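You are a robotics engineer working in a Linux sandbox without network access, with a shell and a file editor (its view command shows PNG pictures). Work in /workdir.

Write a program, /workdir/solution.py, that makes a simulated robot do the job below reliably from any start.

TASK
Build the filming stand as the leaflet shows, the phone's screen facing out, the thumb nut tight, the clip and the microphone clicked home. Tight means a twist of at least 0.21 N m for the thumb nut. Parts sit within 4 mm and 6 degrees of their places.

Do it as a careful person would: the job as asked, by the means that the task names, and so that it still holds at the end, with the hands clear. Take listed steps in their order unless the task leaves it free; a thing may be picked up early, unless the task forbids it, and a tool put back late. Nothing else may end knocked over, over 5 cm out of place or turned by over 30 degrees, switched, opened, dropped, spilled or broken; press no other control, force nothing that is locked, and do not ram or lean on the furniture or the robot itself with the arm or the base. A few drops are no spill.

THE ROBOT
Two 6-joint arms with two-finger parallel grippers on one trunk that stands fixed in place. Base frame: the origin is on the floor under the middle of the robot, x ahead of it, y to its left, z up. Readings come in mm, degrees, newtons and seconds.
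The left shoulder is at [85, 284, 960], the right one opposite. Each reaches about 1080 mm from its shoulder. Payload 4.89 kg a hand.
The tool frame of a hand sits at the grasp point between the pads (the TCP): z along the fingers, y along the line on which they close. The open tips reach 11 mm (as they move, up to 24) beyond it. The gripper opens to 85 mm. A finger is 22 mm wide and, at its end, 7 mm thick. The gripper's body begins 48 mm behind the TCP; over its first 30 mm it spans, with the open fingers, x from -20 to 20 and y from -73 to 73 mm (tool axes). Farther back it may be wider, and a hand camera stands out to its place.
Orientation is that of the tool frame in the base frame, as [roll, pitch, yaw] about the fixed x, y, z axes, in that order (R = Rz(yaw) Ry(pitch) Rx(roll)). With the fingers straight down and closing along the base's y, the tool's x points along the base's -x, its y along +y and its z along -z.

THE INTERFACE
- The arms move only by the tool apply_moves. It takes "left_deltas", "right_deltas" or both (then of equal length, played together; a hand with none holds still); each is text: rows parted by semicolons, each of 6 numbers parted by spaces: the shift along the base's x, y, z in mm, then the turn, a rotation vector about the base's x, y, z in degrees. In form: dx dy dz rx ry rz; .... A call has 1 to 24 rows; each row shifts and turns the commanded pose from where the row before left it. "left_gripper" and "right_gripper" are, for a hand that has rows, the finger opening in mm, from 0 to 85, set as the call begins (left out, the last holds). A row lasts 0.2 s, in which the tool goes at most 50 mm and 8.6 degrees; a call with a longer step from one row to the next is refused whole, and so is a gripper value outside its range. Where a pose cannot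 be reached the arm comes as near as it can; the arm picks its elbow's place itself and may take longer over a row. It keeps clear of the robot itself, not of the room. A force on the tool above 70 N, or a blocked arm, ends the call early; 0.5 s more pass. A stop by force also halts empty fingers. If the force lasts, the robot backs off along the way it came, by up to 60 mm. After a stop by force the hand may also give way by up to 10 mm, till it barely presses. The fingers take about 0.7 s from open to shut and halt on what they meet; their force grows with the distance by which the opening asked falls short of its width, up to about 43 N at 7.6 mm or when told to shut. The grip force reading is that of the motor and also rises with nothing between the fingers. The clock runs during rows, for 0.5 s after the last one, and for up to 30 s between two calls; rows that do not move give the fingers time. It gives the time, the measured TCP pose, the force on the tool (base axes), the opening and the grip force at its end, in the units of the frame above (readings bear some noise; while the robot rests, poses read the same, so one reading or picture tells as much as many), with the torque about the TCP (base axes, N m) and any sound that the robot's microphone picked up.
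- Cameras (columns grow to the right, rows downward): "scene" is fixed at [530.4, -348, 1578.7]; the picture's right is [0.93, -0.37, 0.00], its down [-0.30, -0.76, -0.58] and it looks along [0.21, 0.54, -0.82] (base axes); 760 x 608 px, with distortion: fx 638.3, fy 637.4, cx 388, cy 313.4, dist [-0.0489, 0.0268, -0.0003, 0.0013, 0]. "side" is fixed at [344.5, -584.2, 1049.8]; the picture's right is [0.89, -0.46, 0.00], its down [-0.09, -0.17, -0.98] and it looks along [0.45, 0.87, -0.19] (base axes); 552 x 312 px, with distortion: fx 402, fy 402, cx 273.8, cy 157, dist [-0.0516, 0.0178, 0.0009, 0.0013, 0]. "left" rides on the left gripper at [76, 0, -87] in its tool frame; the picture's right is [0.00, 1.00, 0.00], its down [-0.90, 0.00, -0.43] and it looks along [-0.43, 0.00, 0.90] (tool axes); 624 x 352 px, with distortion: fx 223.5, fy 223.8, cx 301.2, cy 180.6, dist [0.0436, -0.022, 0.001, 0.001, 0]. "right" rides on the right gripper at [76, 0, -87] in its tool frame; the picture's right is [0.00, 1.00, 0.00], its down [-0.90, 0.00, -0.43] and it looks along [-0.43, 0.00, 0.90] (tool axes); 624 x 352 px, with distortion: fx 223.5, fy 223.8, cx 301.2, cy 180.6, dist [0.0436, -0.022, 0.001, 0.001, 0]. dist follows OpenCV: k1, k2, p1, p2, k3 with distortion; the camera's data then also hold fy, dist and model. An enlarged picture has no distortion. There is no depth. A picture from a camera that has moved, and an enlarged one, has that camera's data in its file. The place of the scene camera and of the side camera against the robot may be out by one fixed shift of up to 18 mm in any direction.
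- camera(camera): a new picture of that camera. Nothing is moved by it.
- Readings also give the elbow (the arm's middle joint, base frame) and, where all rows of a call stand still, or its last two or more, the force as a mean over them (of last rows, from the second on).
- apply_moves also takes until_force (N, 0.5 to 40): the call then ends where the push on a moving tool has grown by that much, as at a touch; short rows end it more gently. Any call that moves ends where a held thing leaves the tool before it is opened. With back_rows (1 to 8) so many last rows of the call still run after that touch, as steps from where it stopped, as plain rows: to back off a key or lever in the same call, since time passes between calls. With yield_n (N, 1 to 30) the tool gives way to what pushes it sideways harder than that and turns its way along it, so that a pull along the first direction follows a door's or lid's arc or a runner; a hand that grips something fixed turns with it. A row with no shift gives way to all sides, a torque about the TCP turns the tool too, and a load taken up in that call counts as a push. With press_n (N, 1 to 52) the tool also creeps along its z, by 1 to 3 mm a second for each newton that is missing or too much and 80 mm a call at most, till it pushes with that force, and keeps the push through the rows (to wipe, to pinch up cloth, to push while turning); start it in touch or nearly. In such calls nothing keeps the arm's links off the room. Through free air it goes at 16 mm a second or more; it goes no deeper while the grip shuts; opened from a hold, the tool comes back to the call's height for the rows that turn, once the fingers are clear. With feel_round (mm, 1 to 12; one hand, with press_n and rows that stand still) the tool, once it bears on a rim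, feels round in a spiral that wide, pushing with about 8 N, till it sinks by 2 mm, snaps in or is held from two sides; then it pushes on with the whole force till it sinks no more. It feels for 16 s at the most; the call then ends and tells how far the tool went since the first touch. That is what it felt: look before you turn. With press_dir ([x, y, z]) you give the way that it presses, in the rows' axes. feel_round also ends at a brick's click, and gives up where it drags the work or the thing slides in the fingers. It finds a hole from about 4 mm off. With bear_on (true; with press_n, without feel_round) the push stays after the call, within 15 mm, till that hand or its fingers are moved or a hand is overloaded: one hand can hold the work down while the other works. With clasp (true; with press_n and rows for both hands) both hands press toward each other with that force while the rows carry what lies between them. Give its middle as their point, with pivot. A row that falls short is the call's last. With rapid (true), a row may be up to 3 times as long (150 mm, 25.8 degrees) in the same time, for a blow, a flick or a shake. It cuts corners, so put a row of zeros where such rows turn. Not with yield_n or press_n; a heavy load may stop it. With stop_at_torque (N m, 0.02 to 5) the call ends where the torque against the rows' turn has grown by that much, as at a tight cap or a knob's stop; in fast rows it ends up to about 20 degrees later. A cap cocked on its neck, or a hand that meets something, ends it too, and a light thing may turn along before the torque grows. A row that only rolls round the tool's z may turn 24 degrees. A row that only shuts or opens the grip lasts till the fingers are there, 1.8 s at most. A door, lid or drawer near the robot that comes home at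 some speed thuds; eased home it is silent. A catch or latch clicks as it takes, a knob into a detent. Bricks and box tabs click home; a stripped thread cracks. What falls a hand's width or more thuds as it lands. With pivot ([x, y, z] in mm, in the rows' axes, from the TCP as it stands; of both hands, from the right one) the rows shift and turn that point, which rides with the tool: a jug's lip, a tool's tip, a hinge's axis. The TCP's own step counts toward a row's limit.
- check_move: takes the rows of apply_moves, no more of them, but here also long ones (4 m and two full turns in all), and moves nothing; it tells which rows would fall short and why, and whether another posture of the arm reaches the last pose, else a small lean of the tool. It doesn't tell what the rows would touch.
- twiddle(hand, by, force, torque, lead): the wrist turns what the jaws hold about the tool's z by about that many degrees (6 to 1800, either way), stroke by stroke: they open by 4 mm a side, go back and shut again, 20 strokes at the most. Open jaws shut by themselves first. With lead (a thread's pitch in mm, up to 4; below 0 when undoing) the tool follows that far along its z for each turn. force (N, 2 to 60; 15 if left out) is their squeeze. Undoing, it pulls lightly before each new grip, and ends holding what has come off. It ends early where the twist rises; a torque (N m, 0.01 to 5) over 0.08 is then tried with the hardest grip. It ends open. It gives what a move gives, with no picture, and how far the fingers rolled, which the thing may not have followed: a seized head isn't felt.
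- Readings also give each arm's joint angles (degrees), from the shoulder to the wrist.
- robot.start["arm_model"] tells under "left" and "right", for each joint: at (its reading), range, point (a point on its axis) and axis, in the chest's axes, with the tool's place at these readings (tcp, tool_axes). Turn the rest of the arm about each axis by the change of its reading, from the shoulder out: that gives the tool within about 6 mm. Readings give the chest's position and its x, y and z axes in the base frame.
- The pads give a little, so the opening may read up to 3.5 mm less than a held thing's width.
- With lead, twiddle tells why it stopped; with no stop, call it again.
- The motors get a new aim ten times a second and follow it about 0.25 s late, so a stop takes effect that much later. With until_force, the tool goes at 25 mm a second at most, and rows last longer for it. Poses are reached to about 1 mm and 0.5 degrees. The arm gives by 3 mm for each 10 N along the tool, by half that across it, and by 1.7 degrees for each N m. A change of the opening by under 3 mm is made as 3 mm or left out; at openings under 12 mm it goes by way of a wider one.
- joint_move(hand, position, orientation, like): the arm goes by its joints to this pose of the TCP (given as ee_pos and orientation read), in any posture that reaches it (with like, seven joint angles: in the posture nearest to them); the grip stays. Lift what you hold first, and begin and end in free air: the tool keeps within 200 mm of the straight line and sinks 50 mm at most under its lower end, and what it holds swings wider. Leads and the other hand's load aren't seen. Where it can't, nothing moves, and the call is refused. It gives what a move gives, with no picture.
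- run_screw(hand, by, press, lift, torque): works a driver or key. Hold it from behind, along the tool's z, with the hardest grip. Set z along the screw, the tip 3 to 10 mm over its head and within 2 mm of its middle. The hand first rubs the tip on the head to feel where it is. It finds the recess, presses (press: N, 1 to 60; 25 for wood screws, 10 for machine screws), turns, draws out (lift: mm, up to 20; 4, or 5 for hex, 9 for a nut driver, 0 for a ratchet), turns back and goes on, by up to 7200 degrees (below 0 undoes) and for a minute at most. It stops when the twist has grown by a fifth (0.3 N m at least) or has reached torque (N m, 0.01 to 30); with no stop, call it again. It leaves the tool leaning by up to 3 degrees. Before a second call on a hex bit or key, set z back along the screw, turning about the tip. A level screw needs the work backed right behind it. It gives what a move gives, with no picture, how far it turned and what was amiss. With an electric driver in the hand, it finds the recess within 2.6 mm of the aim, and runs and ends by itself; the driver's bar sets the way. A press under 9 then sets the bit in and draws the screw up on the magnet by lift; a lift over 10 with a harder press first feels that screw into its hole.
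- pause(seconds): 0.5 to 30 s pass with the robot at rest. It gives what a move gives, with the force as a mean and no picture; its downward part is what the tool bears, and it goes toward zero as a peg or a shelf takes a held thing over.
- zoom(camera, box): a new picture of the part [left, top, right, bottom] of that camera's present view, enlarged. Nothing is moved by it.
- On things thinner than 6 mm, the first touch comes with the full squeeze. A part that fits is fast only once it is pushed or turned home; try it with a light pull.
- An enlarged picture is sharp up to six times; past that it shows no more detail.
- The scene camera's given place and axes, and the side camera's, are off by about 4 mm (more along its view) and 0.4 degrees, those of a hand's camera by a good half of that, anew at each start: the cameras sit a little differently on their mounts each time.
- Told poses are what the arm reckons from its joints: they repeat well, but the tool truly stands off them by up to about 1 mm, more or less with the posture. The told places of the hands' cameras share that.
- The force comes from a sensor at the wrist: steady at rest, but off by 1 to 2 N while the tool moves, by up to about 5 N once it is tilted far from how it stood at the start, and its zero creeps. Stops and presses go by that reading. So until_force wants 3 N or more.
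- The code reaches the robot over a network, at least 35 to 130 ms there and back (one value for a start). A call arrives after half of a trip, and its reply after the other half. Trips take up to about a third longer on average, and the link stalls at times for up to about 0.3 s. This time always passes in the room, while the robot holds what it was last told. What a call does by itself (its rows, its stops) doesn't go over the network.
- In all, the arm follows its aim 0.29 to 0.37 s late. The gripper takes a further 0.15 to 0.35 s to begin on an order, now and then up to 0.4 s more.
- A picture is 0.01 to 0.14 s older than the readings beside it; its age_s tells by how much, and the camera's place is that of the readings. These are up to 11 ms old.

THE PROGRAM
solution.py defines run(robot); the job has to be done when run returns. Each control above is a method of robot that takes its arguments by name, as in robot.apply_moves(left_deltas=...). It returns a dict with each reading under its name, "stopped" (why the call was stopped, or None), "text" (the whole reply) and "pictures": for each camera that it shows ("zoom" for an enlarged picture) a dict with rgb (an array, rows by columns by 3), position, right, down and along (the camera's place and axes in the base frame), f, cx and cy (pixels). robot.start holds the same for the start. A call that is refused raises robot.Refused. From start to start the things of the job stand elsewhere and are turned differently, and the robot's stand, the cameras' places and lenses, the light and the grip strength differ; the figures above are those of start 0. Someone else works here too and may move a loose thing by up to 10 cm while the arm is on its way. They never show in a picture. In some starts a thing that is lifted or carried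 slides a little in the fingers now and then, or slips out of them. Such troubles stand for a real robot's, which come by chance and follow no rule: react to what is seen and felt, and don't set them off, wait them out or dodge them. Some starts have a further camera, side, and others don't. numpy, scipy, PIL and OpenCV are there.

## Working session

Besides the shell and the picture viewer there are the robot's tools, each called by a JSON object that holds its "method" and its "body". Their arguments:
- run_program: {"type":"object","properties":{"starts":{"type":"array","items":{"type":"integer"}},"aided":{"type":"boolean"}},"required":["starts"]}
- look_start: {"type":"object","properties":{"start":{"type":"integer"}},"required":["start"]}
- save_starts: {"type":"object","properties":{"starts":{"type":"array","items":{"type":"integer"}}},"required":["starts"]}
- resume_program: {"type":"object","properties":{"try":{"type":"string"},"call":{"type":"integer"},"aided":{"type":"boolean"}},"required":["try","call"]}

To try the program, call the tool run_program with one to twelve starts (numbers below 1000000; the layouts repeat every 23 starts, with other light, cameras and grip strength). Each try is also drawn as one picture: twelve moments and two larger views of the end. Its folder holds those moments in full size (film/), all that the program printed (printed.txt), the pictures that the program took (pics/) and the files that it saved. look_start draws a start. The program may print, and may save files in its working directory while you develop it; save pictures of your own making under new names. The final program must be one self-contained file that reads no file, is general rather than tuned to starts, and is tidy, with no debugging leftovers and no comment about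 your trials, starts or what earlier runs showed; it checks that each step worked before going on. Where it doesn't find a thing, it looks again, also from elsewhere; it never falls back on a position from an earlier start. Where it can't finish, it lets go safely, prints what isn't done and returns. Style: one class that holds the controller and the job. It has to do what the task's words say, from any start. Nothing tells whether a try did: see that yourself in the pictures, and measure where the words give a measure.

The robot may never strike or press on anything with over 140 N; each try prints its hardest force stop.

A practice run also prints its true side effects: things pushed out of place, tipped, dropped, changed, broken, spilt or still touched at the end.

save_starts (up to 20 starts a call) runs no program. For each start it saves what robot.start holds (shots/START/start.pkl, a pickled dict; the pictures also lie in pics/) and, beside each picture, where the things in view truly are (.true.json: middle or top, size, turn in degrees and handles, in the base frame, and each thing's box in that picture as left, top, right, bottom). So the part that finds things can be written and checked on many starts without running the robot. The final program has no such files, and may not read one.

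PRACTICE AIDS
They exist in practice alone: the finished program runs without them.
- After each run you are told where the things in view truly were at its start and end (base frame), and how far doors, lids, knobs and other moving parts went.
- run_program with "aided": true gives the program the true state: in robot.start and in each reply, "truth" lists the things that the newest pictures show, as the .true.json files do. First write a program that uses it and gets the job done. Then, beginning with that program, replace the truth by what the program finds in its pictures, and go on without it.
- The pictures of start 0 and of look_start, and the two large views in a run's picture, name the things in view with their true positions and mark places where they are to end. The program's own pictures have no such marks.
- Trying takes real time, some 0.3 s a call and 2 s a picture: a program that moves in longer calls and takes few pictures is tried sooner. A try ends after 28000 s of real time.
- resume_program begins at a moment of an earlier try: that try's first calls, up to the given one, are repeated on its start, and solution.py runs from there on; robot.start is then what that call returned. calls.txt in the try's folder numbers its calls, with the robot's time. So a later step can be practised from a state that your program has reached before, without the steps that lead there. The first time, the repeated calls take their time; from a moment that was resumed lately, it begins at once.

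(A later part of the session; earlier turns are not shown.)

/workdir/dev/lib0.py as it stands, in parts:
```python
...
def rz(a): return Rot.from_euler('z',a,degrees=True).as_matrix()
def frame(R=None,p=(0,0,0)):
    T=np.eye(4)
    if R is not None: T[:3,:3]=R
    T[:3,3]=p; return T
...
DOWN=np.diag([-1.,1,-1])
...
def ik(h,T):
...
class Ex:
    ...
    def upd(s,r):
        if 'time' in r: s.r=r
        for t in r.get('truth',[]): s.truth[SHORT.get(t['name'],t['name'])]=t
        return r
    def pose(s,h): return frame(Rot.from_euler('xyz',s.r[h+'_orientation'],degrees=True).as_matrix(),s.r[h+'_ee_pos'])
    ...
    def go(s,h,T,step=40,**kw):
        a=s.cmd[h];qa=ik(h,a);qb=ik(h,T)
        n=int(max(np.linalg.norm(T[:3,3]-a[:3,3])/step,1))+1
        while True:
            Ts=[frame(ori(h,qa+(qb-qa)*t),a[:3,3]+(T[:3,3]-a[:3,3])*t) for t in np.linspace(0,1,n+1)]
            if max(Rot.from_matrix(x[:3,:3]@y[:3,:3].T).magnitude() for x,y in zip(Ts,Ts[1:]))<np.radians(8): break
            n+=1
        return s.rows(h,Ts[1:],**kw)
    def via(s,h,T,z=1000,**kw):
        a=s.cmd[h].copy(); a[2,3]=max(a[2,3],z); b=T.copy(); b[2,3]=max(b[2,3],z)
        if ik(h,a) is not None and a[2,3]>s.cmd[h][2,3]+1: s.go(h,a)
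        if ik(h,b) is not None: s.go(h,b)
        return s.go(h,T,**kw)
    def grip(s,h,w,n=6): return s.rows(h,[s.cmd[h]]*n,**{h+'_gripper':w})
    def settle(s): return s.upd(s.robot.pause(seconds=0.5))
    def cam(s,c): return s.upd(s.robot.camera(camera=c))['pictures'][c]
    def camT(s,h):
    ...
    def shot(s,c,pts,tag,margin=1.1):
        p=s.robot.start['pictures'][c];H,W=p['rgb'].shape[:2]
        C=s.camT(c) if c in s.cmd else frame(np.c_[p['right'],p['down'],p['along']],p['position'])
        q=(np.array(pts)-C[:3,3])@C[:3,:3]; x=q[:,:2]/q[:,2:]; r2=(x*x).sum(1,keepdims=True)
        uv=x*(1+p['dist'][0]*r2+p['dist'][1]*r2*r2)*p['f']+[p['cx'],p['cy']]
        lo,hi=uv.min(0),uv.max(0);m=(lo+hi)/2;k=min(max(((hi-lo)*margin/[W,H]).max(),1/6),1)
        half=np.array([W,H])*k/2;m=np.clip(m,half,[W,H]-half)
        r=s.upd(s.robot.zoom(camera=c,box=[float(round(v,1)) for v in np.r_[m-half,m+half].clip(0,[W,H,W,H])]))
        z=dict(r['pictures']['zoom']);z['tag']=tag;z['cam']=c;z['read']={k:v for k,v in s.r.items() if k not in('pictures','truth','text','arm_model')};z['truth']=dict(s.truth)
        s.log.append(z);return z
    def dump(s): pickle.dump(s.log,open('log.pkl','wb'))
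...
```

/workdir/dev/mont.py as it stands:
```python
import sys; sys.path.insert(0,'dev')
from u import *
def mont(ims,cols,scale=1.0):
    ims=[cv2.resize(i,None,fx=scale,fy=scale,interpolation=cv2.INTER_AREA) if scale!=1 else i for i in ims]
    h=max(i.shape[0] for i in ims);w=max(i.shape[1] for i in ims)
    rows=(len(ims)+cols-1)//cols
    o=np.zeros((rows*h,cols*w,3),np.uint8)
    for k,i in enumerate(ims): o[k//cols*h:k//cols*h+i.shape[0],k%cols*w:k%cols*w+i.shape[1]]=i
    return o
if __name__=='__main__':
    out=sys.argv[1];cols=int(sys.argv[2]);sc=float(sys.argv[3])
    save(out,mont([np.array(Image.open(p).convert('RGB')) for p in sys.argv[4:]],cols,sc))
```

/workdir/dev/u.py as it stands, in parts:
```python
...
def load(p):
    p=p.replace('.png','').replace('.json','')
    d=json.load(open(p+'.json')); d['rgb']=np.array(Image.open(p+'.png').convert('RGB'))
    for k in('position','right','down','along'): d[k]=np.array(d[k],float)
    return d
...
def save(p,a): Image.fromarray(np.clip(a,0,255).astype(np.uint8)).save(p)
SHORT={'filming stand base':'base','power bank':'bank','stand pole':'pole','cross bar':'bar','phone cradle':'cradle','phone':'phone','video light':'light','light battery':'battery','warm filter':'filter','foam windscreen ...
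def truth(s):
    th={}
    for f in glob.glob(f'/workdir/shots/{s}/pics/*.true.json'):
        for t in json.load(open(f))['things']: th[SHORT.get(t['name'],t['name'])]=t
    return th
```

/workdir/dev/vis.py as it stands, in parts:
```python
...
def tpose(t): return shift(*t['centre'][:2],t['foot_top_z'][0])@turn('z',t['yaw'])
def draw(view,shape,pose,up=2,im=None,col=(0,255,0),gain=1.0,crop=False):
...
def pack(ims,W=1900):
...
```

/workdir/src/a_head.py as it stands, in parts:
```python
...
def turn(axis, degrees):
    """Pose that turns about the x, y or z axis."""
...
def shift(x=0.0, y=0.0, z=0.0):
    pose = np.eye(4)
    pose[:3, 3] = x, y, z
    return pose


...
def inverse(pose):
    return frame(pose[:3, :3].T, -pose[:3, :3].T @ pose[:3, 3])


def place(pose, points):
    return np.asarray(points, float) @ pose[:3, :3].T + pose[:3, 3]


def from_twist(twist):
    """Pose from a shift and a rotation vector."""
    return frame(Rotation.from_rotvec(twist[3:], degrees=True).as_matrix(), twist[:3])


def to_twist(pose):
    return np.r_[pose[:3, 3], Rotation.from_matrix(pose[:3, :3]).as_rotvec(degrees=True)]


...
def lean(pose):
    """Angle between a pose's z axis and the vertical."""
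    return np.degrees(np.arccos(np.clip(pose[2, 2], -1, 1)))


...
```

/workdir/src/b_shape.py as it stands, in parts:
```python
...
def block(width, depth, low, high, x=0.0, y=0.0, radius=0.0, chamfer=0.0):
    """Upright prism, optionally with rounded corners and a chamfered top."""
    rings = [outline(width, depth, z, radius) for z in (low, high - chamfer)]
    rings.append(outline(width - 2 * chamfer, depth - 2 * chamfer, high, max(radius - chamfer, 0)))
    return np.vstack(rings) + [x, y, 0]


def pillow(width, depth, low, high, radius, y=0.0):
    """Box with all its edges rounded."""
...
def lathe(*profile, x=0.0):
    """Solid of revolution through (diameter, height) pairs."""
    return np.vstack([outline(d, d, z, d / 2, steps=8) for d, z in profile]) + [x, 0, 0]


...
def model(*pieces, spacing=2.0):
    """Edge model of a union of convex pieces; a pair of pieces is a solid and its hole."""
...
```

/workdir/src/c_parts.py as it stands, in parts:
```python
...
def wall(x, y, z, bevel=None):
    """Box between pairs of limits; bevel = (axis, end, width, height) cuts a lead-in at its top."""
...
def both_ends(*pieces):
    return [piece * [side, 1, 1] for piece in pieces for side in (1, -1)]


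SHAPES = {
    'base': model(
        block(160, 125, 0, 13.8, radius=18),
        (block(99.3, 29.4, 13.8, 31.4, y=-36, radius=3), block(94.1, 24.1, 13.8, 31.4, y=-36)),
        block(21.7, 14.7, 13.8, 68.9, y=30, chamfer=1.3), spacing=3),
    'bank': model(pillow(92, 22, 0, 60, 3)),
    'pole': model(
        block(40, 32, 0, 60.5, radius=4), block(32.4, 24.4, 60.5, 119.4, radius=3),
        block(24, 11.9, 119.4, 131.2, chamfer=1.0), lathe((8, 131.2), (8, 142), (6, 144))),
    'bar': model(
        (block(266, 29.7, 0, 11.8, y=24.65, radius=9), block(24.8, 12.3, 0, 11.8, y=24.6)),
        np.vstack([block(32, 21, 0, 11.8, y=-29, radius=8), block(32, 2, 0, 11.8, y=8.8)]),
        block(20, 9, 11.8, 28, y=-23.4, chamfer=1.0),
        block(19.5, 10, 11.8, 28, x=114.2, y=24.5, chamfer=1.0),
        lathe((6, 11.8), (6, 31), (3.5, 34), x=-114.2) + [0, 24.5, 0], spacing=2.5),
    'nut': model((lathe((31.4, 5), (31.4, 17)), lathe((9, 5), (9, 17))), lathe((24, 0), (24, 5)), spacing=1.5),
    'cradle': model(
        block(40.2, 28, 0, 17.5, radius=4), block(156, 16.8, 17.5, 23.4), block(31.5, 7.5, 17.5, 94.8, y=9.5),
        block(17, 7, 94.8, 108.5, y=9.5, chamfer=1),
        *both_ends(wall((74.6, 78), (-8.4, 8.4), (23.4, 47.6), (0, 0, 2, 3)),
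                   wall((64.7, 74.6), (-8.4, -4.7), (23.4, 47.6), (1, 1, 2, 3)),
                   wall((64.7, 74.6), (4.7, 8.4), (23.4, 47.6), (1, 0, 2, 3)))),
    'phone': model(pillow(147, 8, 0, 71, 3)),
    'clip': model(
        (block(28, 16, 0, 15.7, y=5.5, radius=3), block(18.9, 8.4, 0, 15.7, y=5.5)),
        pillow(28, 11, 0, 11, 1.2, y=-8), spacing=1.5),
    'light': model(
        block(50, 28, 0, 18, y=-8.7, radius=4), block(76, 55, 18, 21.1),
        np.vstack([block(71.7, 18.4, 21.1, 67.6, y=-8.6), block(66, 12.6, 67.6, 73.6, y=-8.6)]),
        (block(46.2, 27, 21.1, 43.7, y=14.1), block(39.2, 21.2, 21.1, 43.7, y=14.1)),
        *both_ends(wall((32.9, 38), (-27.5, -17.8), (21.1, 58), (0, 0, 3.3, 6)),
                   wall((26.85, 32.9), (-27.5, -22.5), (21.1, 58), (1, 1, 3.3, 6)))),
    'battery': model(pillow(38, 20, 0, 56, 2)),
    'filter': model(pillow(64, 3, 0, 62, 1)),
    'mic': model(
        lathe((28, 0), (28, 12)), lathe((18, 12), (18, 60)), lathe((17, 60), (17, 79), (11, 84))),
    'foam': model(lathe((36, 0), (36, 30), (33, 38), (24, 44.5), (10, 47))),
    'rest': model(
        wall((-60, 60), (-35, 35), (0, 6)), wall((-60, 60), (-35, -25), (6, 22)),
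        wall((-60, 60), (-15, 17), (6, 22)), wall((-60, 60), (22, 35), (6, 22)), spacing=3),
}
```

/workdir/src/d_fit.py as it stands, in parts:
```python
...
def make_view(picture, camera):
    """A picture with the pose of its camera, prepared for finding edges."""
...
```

View /workdir/dev/leaf.png

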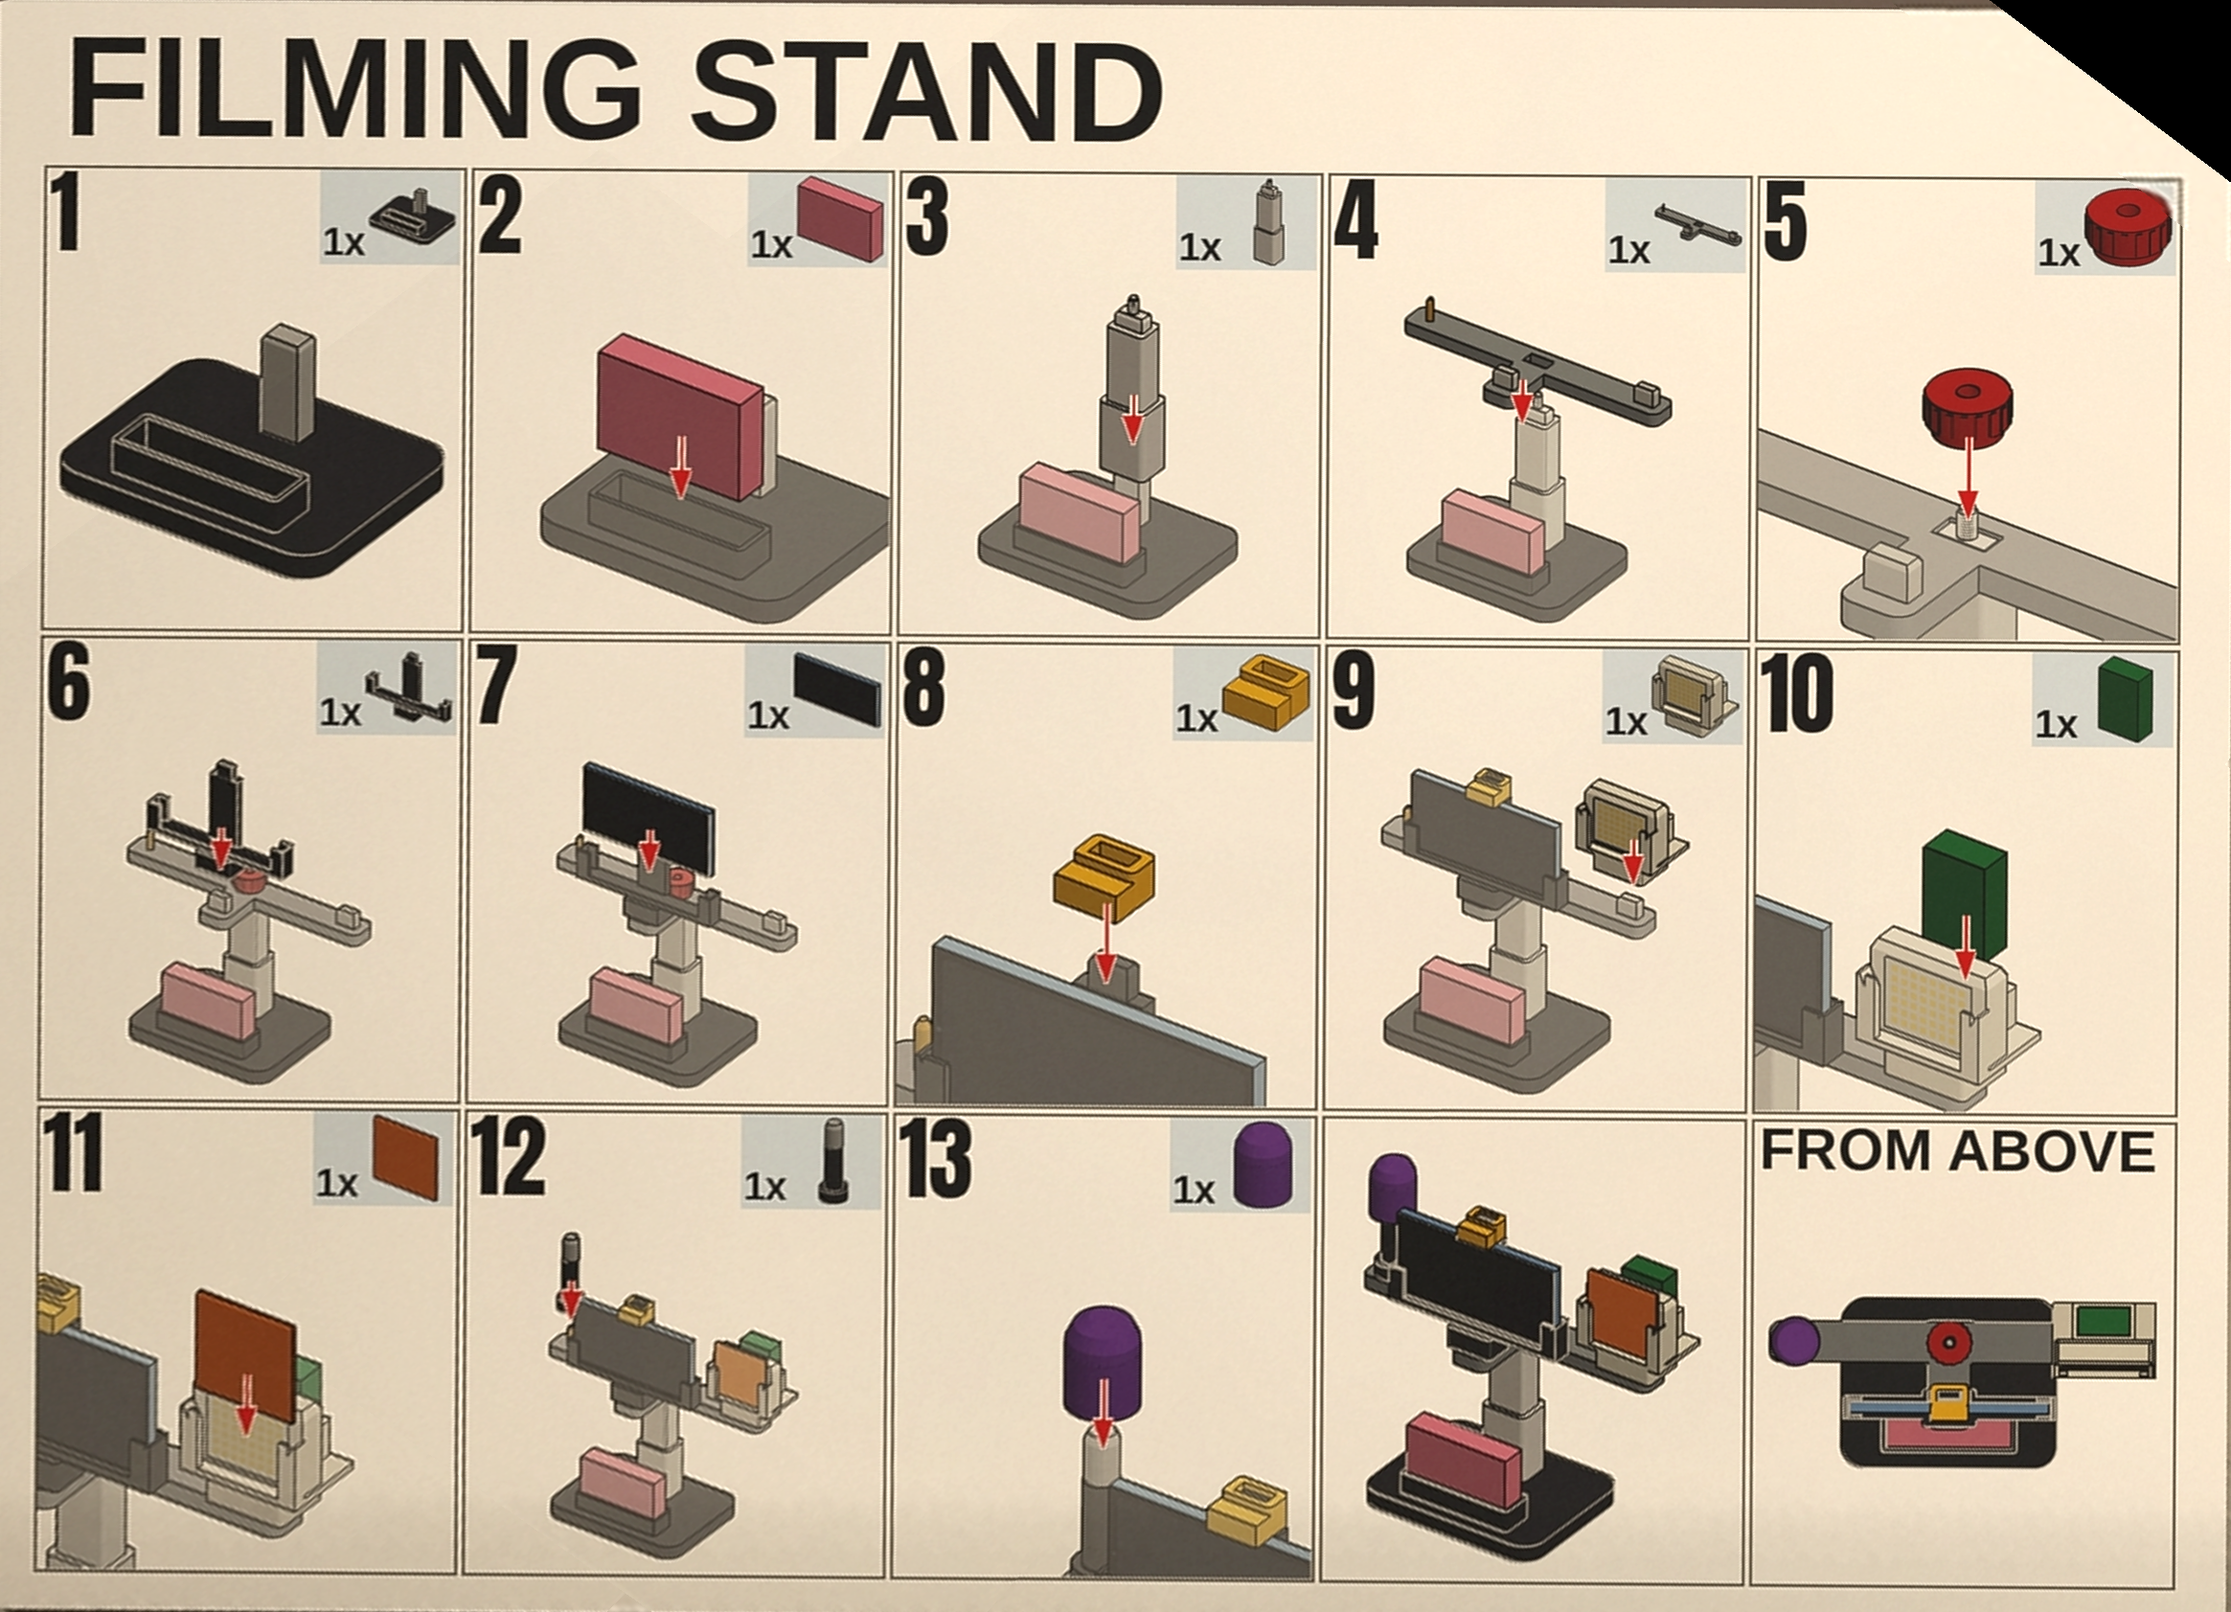

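View /workdir/start0/pics/000_scene.png

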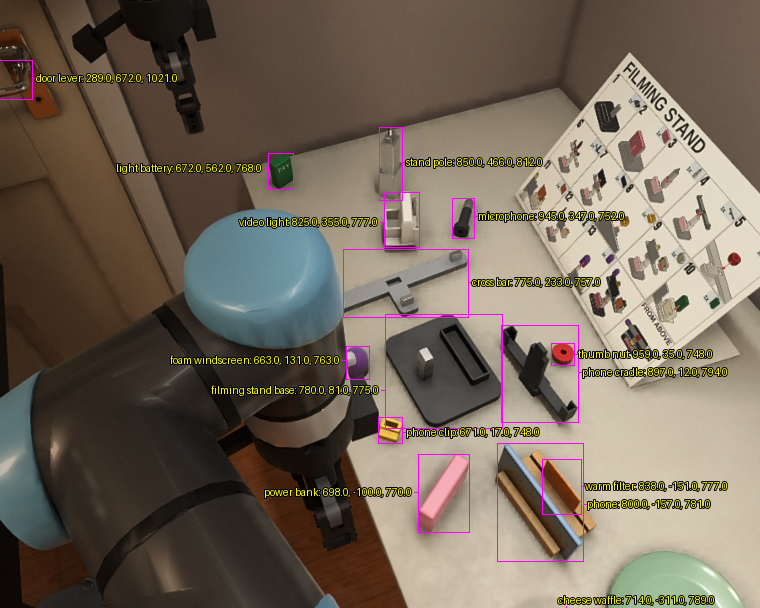

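```bash
cd /workdir; python dev/mont.py dev/m1.png 4 0.62 $(for s in 0 1 2 3 4 5 6 7 8 9 10 11; do ls shots/$s/pics/*scene.png; done); python - <<'E'
import sys; sys.path.insert(0,'dev')
from u import *
for s in range(12):
    t=truth(s)
    print(s, ' '.join('%s(%d,%d,%d)'%(k[:4],*v['centre'][:2],v['yaw']) for k,v in t.items() if k in SHORT.values()))
print(truth(0).keys())
print(truth(0)['base'])
E
```

```text
0 base(780,81,95) bank(698,-100,-146) pole(850,466,47) bar(775,233,4) crad(897,12,97) phon(800,-157,-81) ligh(825,355,71) batt(672,562,-156) filt(838,-151,-81) foam(663,131,-74) nut(959,35,-56) clip(671,17,-40) mic(945,347,53)
1 base(816,95,149) bank(883,-67,-59) pole(775,335,-6) bar(795,245,0) crad(965,-90,98) phon(755,-133,-81) ligh(785,504,72) batt(917,429,-72) filt(793,-127,-81) foam(703,346,16) nut(1005,101,13) clip(654,17,-163) mic(967,365,-175)
2 base(606,-618,-54) bank(240,-689,-164) pole(812,-227,75) bar(648,-419,-46) crad(523,-813,-159) phon(398,-666,-153) ligh(762,-361,-126) batt(466,-531,144) filt(416,-700,-153) foam(824,-476,179) nut(309,-603,-167) clip(678,-309,0) mic(504,-445,-85)
3 base(827,43,69) bank(738,-211,-120) pole(1015,283,17) bar(862,198,1) crad(963,5,-92) phon(835,-160,-87) ligh(811,302,-134) batt(937,497,79) filt(874,-158,-87) foam(714,467,-10) nut(1016,-89,179) clip(683,-36,128) mic(894,415,-136) rest(855,-159,-87)
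4 base(804,112,9) bank(730,-171,70) pole(887,448,-130) bar(778,273,-6) crad(905,-201,180) phon(812,-67,-80) ligh(777,491,1) batt(817,410,90) filt(850,-60,-80) foam(950,306,1) nut(960,-23,100) clip(681,40,90) mic(650,404,-1) rest(832,-64,-80)
5 base(848,72,-87) bank(715,121,-171) pole(860,372,-1) bar(842,241,1) crad(1022,-146,19) phon(684,-117,-82) ligh(696,471,-27) batt(783,-70,42) filt(722,-111,-82) foam(859,454,67) nut(964,55,92) clip(686,376,-143) mic(768,362,-164) rest(704,-114,-82)
6 base(815,53,96) bank(659,-224,-122) pole(940,356,3) bar(858,225,0) crad(1007,-111,82) phon(749,-136,-92) ligh(741,433,131) batt(709,520,139) filt(787,-138,-92) foam(673,12,-67) nut(876,321,-134) clip(936,-23,40) mic(917,485,-177) rest(769,-137,-92)
7 base(612,-630,162) bank(346,-636,170) pole(544,-435,137) bar(656,-436,-43) crad(494,-787,40) phon(389,-741,-121) ligh(729,-316,-101) batt(807,-441,-38) filt(422,-761,-121) foam(848,-390,-110) nut(433,-539,-17) clip(510,-515,-30) mic(888,-233,178)
8 base(902,109,-91) bank(883,-51,-53) pole(1035,119,-158) bar(889,260,0) crad(1001,-167,166) phon(749,-142,-77) ligh(779,363,139) batt(1074,487,-167) filt(786,-133,-77) foam(913,484,-54) nut(762,19,2) clip(697,342,-96) mic(714,481,155) rest(768,-138,-77)
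9 base(646,-382,-138) bank(443,-499,123) pole(1032,-226,25) bar(860,-339,141) crad(678,-659,64) phon(486,-592,-128) ligh(946,-63,168) batt(698,-506,-173) filt(516,-616,-128) foam(911,-198,-60) nut(833,-481,-131) clip(543,-344,75) mic(749,-422,-156) rest(502,-604,-128)
10 base(515,-587,131) bank(514,-849,31) pole(901,-409,81) bar(648,-427,-15) crad(465,-804,-143) phon(369,-746,-131) ligh(926,-263,141) batt(815,-552,-152) filt(398,-771,-131) foam(854,-349,-89) nut(372,-651,82) clip(696,-715,-9) mic(792,-160,66)
11 base(865,64,-93) bank(1012,110,81) pole(797,470,84) bar(859,241,174) crad(962,-119,-99) phon(788,-172,-75) ligh(939,392,-121) batt(859,433,37) filt(825,-162,-75) foam(717,455,-58) nut(1017,27,-176) clip(757,392,-115) mic(851,348,-84) rest(807,-167,-75)
dict_keys(['base', 'bank', 'pole', 'bar', 'cradle', 'phone', 'light', 'battery', 'filter', 'foam', 'nut', 'clip', 'mic', 'cheese waffle', 'door lever'])
{'name': 'filming stand base', 'centre': [780.0, 81.0, 775.0], 'size': [160.0, 125.0, 71.0], 'yaw': 95.0, 'tilt': 0, 'foot_top_z': [740.0, 811.0], 'box': [130, 195, 209, 250]}
```

View /workdir/dev/m1.png

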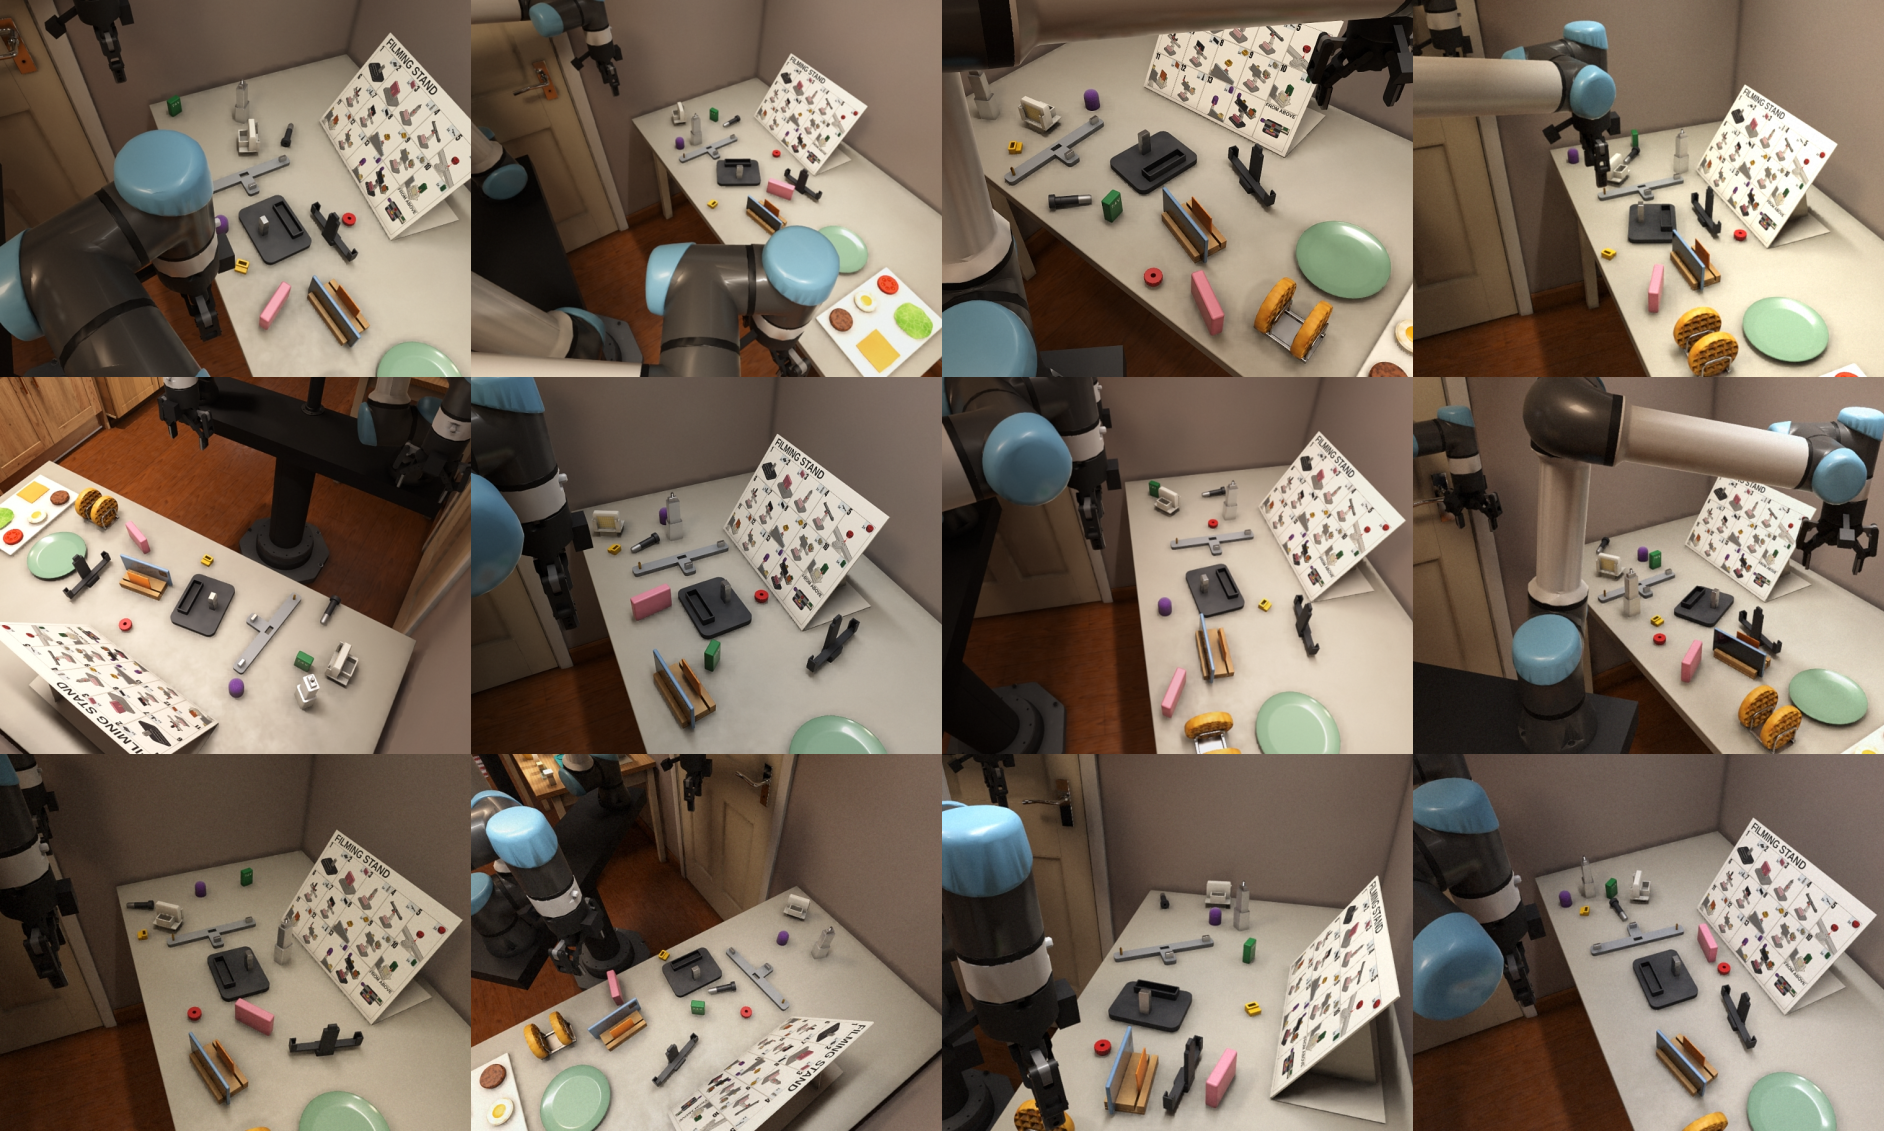

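```bash
cd /workdir; cat dev/par.py; sed -n 1,25p dev/dims.py; python - <<'E'
import re
s=open('src/c_parts.py').read()
a=s.index("SHAPES = {")
s=s[:a]+'''SHAPES = {
    'base': model(
        block(160, 125, 0, 13.9, radius=18),
        (block(99.3, 29.4, 13.9, 31.4, y=-36, radius=3), block(94.1, 24.1, 13.9, 31.4, y=-36)),
        block(21.7, 14.7, 13.9, 68.7, y=30, chamfer=1.3), spacing=3),
    'bank': model(pillow(91.85, 21.7, 0, 60, 4)),
    'pole': model(
        block(39.7, 31.7, 0, 62.4, radius=4.4), block(31.9, 24, 62.4, 119.9, radius=3),
        block(23.7, 11.8, 119.9, 131.4, chamfer=1.35), lathe((7.85, 131.4), (7.85, 141.4), (6, 144))),
    'bar': model(
        (block(265.6, 29.7, 0, 11.9, y=24.6, radius=9), block(24.8, 12.3, 0, 11.9, y=24.6)),
        np.vstack([block(32, 21, 0, 11.9, y=-28.8, radius=8), block(32, 2, 0, 11.9, y=8.75)]),
        block(20, 8.7, 11.9, 28, y=-23.4, chamfer=1.0),
        block(19.5, 10, 11.9, 28, x=114, y=24.6, chamfer=1.0),
        lathe((6, 11.9), (6, 31), (3.5, 34), x=-114) + [0, 24.6, 0], spacing=2.5),
    'nut': model((lathe((31.7, 5.3), (31.7, 17)), lathe((9.3, 5.3), (9.3, 17))),
                 lathe((26, 0), (26, 5.3)), spacing=1.5),
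    'cradle': model(
        block(40, 28, 0, 17.5, radius=4), block(156, 16.8, 17.5, 23.4), block(31.5, 7.7, 17.5, 94.5, y=9.5),
        block(17.8, 7, 94.5, 108.2, y=9.5, chamfer=1),
        *both_ends(wall((74.3, 78), (-8.4, 8.4), (23.4, 47.5), (0, 0, 2, 3)),
                   wall((64.7, 74.3), (-8.4, -4.65), (23.4, 47.5), (1, 1, 2, 3)),
                   wall((64.7, 74.3), (4.65, 8.4), (23.4, 47.5), (1, 0, 2, 3)))),
    'phone': model(pillow(147, 7.4, 0, 70.7, 3)),
    'clip': model(
        (block(27.8, 15.9, 0, 15.6, y=5.5, radius=3), block(18.9, 8.4, 0, 15.6, y=5.5)),
        pillow(27.8, 11.6, 0, 11.6, 1.8, y=-7.65), spacing=1.5),
    'light': model(
        block(50, 28, 0, 18, y=-8.7, radius=4), block(76, 55, 18, 21.1),
        np.vstack([block(71.7, 18.4, 21.1, 67.6, y=-8.55), block(66, 12.6, 67.6, 73.3, y=-8.55)]),
        (block(46.2, 27, 21.1, 43.6, y=14.1), block(39.1, 21.1, 21.1, 43.6, y=14.1)),
        *both_ends(wall((32.75, 38), (-27.5, -17.75), (21.1, 57.7), (0, 0, 3.3, 6)),
                   wall((26.85, 32.75), (-27.5, -22.4), (21.1, 57.7), (1, 1, 3.3, 6)))),
    'battery': model(pillow(38, 19.6, 0, 55.7, 3)),
    'filter': model(pillow(64.2, 2.7, 0, 61.85, 0.7)),
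    'mic': model(lathe((27.7, 0), (27.7, 11.7)), lathe((18, 11.7), (18, 57.7)),
                 lathe((17.1, 57.7), (17.1, 79.9), (12.2, 83.7))),
    'foam': model(lathe((36, 0), (36, 29), (35.2, 33.5), (33, 38), (29.2, 41.8), (24, 44.7), (17, 46.3), (8, 47))),
    'rest': model(
        wall((-60, 60), (-35, 35), (0, 6)), wall((-60, 60), (-35, -25), (6, 22)),
        wall((-60, 60), (-15, 17), (6, 22)), wall((-60, 60), (22, 35), (6, 22)), spacing=3),
}
'''
open('src/c_parts.py','w').write(s)
E
python - <<'E'
import sys; sys.path.insert(0,'/workdir/dev')
from u import *
for s in (2,):
    for k,v in truth(s).items(): print(k,v['centre'],v['size'],v['yaw'],v['tilt'])
E
nproc
```

```text
from dims import *
def score(n,sh,vs,P,tilt):
    r=fit(sh,vs,P,[1,1,1 if tilt>1 else .05,tilt,tilt,1],reach=1.2);e=[];w=[]
    for v in vs:
        q=fit(sh,[v],r.pose,[.2,.2,.2,.03,.03,.03],reach=1.0);m=edge_candidates(sh,q.pose,v,1.5)
        if m is None: continue
        p=edge_pull(sh,q.pose,m,.3);e.append(p.support*p.length);w.append(p.length)
    return np.concatenate(e).sum()/np.concatenate(w).sum(),r.pose
def opt(n,f,x,steps=(.6,.3,.15),tilt=.01):
    vs=views_of(n)[:10];x=np.array(x,float);P=fit(f(*x),vs,start_pose(n),[2,2,2 if tilt>1 else .05,tilt,tilt,2],reach=3).pose
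    best,P=score(n,f(*x),vs,P,tilt)
    for st in steps:
        for i in range(len(x)):
            for sg in(1,-1):
                while True:
                    y=x.copy();y[i]+=sg*st
                    try: s,Q=score(n,f(*y),vs,P,tilt)
                    except Exception: break
                    if s>best+1e-3: best,x,P=s,y,Q
                    else: break
    print(n,'%.2f'%best,x,'pose',P[:3,3],'lean %.1f'%lean(P),flush=True)
    save(f'o_{n}.png',pack([draw(v,f(*x),P,up=2 if n in('nut','clip','pole') else 1,crop=True) for v in vs[:6]]))
J={
'bank':lambda:opt('bank',lambda a,b,c,r:model(pillow(a,b,0,c,r),spacing=3),[92,22,60,4]),
'battery':lambda:opt('battery',lambda a,b,c,r:model(pillow(a,b,0,c,r),spacing=3),[38,20,56,3]),
'phone':lambda:opt('phone',lambda a,b,c,r:model(pillow(a,b,0,c,r),spacing=4),[147,8,71,3],tilt=3),
'filter':lambda:opt('filter',lambda a,b,c,r:model(pillow(a,b,0,c,r),spacing=3),[64,3,62,1],tilt=3,steps=(.3,.15)),
'mic':lambda:opt('mic',lambda a,b,c,d,e,f,g,h:model(lathe((a,0),(a,b)),lathe((c,b),(c,d)),lathe((e,d),(e,f),(g,h)),spacing=3),[28,12,17.4,58,16.5,79,11,84],tilt=3),
'foam':lambda:opt('foam',lambda a,b,c,d,e,f,g,h:model(lathe((a,0),(a,b),(c,d),(e,f),(g,h)),spacing=3),[36,30,33,38,24,44.5,10,47],steps=(1,.5,.2)),
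'nut':lambda:opt('nut',lambda a,b,c,d,e:model((lathe((a,b),(a,c)),lathe((d,b),(d,c))),lathe((e,0),(e,b))),[31.4,4,17,9,26]),
'pole':lambda:opt('pole',lambda a,b,c,d,e,f,g,h:model(block(a,b,0,c,radius=d),block(31.9,24,c,119.8,radius=e),block(23.7,11.8,119.8,131.4,chamfer=f),lathe((7.85,131.4),(7.85,g),(h,144)),spacing=3),[39.6,31.6,63,5,3,1.2,142,6]),
'clip':lambda:opt('clip',lambda a,b,c,d:model((block(27.8,15.9,0,15.6,y=5.5,radius=a),block(18.9,8.4,0,15.6,y=5.5)),pillow(27.8,d,0,b,c,y=-13.45+d/2)),[3,11,1.2,11]),
}
for n in sys.argv[1:]: J[n]()
from vis import *
import sys
L=pickle.load(open('/workdir/runs/004_start2/log.pkl','rb'))
Kn=frame(np.c_[[0,1,0],[-.9026,0,-.4305],[-.4305,0,.9026]],[76,0,-87])
X=from_twist(np.array([1.6,0.8,1.3,-.19,.18,.2]))
def start_pose(n):
    t=L[-1]['truth'][n];P=tpose(t)
    if n=='mic': P=shift(*t['centre'])@turn('z',t['yaw'])@turn('y',95)@shift(0,0,-42)
    if n=='filter': P=shift(*t['centre'])@turn('z',t['yaw'])@turn('x',-3)@shift(0,0,-31)
    return P
FINGERS=model(block(24,34,-60,12,y=59),block(24,34,-60,12,y=-59))
def views_of(n):
    vs=[]
    for z in L:
        if z['tag'][0]==n or (n=='rest' and z['tag'][0] in('phone','filter')):
            v=make_view(z,toolof(z)@Kn@X);v.blockers=[(FINGERS,toolof(z))]+[(SHAPES[m],start_pose(m)) for m in SHAPES if m!=n];vs.append(v)
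    return vs
def plane_fit(sh,vs,poses,blur0=0.6):
    """per-face offsets with a free pose for every view"""
    keys={};rows=[]
    def key(nrm,p):
        k=tuple(np.round(np.r_[nrm,nrm@p],2)+0.0)
        return keys.setdefault(k,len(keys))
    data=[]
    for v,P in zip(vs,poses):
base [606.0, -618.0, 775.0] [160.0, 125.0, 71.0] -54.0 0
bank [240.0, -689.0, 770.0] [92.0, 22.0, 60.0] -164.0 0
pole [812.0, -227.0, 812.0] [40.0, 32.0, 144.0] 75.0 0
bar [648.0, -419.0, 757.0] [266.0, 79.0, 34.0] -46.0 0
cradle [523.0, -813.0, 794.0] [156.0, 28.0, 109.0] -159.0 0
phone [398.0, -666.0, 781.0] [147.0, 8.0, 71.0] -153.0 0
light [762.0, -361.0, 777.0] [76.0, 55.0, 74.0] -126.0 0
battery [466.0, -531.0, 768.0] [38.0, 20.0, 56.0] 144.0 0
filter [416.0, -700.0, 777.0] [64.0, 3.0, 62.0] -153.0 3
foam [824.0, -476.0, 763.0] [36.0, 36.0, 47.0] 179.0 0
nut [309.0, -603.0, 748.0] [32.0, 32.0, 17.0] -167.0 0
clip [678.0, -309.0, 748.0] [28.0, 27.0, 16.0] 0.0 0
mic [504.0, -445.0, 752.0] [28.0, 28.0, 84.0] -85.0 95
2Traceback (most recent call last):
  File "<stdin>", line 4, in <module>
KeyError: 'size'
```

```bash
cd /workdir; cat > dev/mech.py <<'E'
import sys; sys.path.insert(0,'/workdir/dev')
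from vis import *
import lib0
from lib0 import Ex, ik, DOWN
Kn=frame(np.c_[[0,1,0],[-.9026,0,-.4305],[-.4305,0,.9026]],[76,0,-87])
X=from_twist(np.array([1.6,0.8,1.3,-.19,.18,.2]))
ST=pickle.load(open('/workdir/shots/2/start.pkl','rb'))
D4=frame(DOWN,[0,0,0])
SEAT={'bank':('base',shift(0,-36,13.9)),'pole':('base',shift(0,30,13.9)),'bar':('pole',shift(0,-24.6,119.9)),'nut':('bar',shift(0,24.6,11.9)),
'cradle':('bar',shift(0,-23.4,11.9)),'phone':('cradle',shift(0,0,23.4)),'clip':('cradle',shift(0,4,94.5)),'light':('bar',shift(114,33.3,11.9)),
'battery':('light',shift(0,14.1,21.1)),'filter':('light',shift(0,-20.1,21.1)),'mic':('bar',shift(-114,24.6,11.9)),'foam':('mic',shift(0,0,50))}
def tip(w): return 24-(57.15-np.sqrt(57.15**2-(w/2-5)**2))*13/14
def fingers(w):
    t=tip(w);return model(*[block(23,9,t-40,t+.5,y=s*(w/2+4)) for s in(1,-1)],*[block(28,30,-70,t-38,y=s*(w/2+12)) for s in(1,-1)],spacing=50)
class Mech(Ex):
    def __init__(s,robot):
        super().__init__(robot); s.h='right'; s.P={}; s.pics=[]
    def camT(s,h): return s.pose(h)@Kn@X
    def zoom(s,pts,tag,margin=1.15):
        c=s.h;p=ST['pictures'][c];H,W=p['rgb'].shape[:2];C=s.camT(c)
        q=(np.array(pts)-C[:3,3])@C[:3,:3]; x=q[:,:2]/q[:,2:]; r2=(x*x).sum(1,keepdims=True)
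        uv=x*(1+p['dist'][0]*r2+p['dist'][1]*r2*r2)*p['f']+[p['cx'],p['cy']]
        lo,hi=uv.min(0),uv.max(0);m=(lo+hi)/2;k=min(max(((hi-lo)*margin/[W,H]).max(),1/6),1)
        half=np.array([W,H])*k/2;m=np.clip(m,half,[W,H]-half)
        r=s.upd(s.robot.zoom(camera=c,box=[float(round(v,1)) for v in np.r_[m-half,m+half].clip(0,[W,H,W,H])]))
        z=dict(r['pictures']['zoom']);z['tag']=tag;z['cam']=c;z['read']={k:v for k,v in s.r.items() if k not in('pictures','truth','text','arm_model')};z['truth']=dict(s.truth)
        s.log.append(z);v=make_view(z,C);v.blockers=[(fingers(s.r[c+'_width']),s.pose(c))];return v
    def prior(s,n):
        t=s.truth[n];P=tpose(t)
        if n=='mic' and t['tilt']>45: P=shift(*t['centre'])@turn('z',t['yaw'])@turn('y',95)@shift(0,0,-42)
        return P
    def others(s,*skip): return [(SHAPES[m],s.P.get(m,s.prior(m))) for m in SHAPES if m not in skip and m in s.truth]
    def measure(s,n,P=None,spread=(2,2,.1,.05,.05,2),extra=[],skip=()):
        P=s.prior(n) if P is None else P
        v=s.zoom(place(P,SHAPES[n].corners),n);v.blockers+=s.others(n,*skip)+extra
        r=fit(SHAPES[n],[v],P,spread,reach=2.5);print('  see',n,'sup %.2f'%r.support,r.change,'doubt',r.doubt,flush=True)
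        s.pics.append(draw(v,SHAPES[n],r.pose,up=1));s.P[n]=r.pose;return r.pose
    def inhand(s,n,G):
        T=s.pose(s.h);P=T@inverse(G);v=s.zoom(place(P,SHAPES[n].corners),n+' held')
        r=fit(SHAPES[n],[v],P,(2,.4,2,.3,3,.5),reach=2.5,pivot=T);print('  held',n,'sup %.2f'%r.support,r.change,'doubt',r.doubt,flush=True)
        s.pics.append(draw(v,SHAPES[n],r.pose,up=1));return inverse(r.pose)@T
    def force(s,tag):
        r=s.upd(s.robot.pause(seconds=0.6));h=s.h
        print('  ',tag,'z %.1f'%r[h+'_ee_pos'][2],'F',np.array(r[h+'_mean force']),'M',np.array(r[h+'_ft_torque']),'w',r[h+'_width'],r[h+'_finger_force'],flush=True);return np.array(r[h+'_mean force'])
    def pick(s,n,Gs,wo,wc,target,spread=(2,2,.1,.05,.05,2)):
        h=s.h;print('PICK',n,s.r['time']);P=s.prior(n)
        ok=[(max(abs(ik(h,P@G)[5]),abs(ik(h,target@G)[5])),i) for i,G in enumerate(Gs) if ik(h,P@G) is not None and ik(h,target@G) is not None]
        G=Gs[min(ok)[1]]
        up=tip(0)+SHAPES[n].corners[:,2].max()-G[2,3]+25 if lean(P)<45 else 70
        s.via(h,P@G@shift(0,0,-up),z=1060);s.grip(h,wo,4);P=s.measure(n,spread=spread)
        s.go(h,P@G@shift(0,0,-up));s.go(h,P@G,step=15);f0=s.force('down');s.grip(h,wc,7);s.force('shut')
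        s.go(h,shift(0,0,40)@s.cmd[h],step=10);f1=s.force('lifted');print('   weight',f0-f1)
        del s.P[n];return G
    def put(s,n,G,engage,parent=None,seat=None,extra=3,uf=10,look=None):
        h=s.h
        if parent is None: parent,seat=SEAT[n]
        Pp=s.P.get(parent,s.prior(parent))
        s.via(h,shift(0,0,engage+12)@Pp@seat@G,z=1080);s.force('hover');G=s.inhand(n,G)
        Pp=s.measure(parent,Pp,spread=(2,2,.3,.1,.1,2),extra=[(SHAPES[n],s.pose(h)@inverse(G))],skip=(n,))
        T=Pp@seat@G;s.go(h,shift(0,0,engage+4)@T);s.force('above');print('   err',to_twist(inverse(s.cmd[h])@s.pose(h)))
        r=s.go(h,shift(0,0,-extra)@T,step=5,until_force=uf);print('   ',r['text'][:150].replace('\n',' '));s.force('in');print('   height over seat %.1f'%(s.pose(h)[2,3]-T[2,3]))
        s.P[n]=Pp@seat;return G,T
    def free(s,w,up=60):
        s.grip(s.h,w,5);s.force('open');s.go(s.h,s.cmd[s.h]@shift(0,0,-up),step=20)
    def target(s,n):
        p,seat=SEAT[n];return s.P.get(p,s.prior(p))@seat
    def done(s): s.cam(s.h);s.cam('scene');s.dump();save('fits.png',pack(s.pics)) if s.pics else 0
def top(x,y,ztip,w,across,tilt=0):
    return [shift(x,y,ztip+tip(w))@turn('z',a+(90 if across=='x' else 0))@D4 for a in(0,180)]
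E
cat > solution.py <<'E'
import sys; sys.path.insert(0,'/workdir/dev')
from mech import *
def run(robot):
    e=Mech(robot); h='right'
    try:
        e.go(h,frame(DOWN@lib0.rz(-40),[550,-550,1080])); e.cam(h); e.cam('scene')
        G=e.pick('bank',top(0,0,32,22,'y'),45,0,e.target('bank')); e.put('bank',G,17.5); e.free(40)
        G=e.pick('pole',top(0,0,90,24,'y'),48,0,e.target('pole')); e.put('pole',G,55); e.free(45,80); e.cam('scene')
        G=e.pick('bar',top(0,-5,1.5,32,'x'),52,0,e.target('bar')); e.put('bar',G,24); e.free(50); e.cam('scene')
        G=e.pick('nut',top(0,0,5,32,'x')+top(0,0,5,32,'y'),50,0,e.target('nut')); e.put('nut',G,13,uf=5)
    finally: e.done()
E
```

```text
(no output)
```

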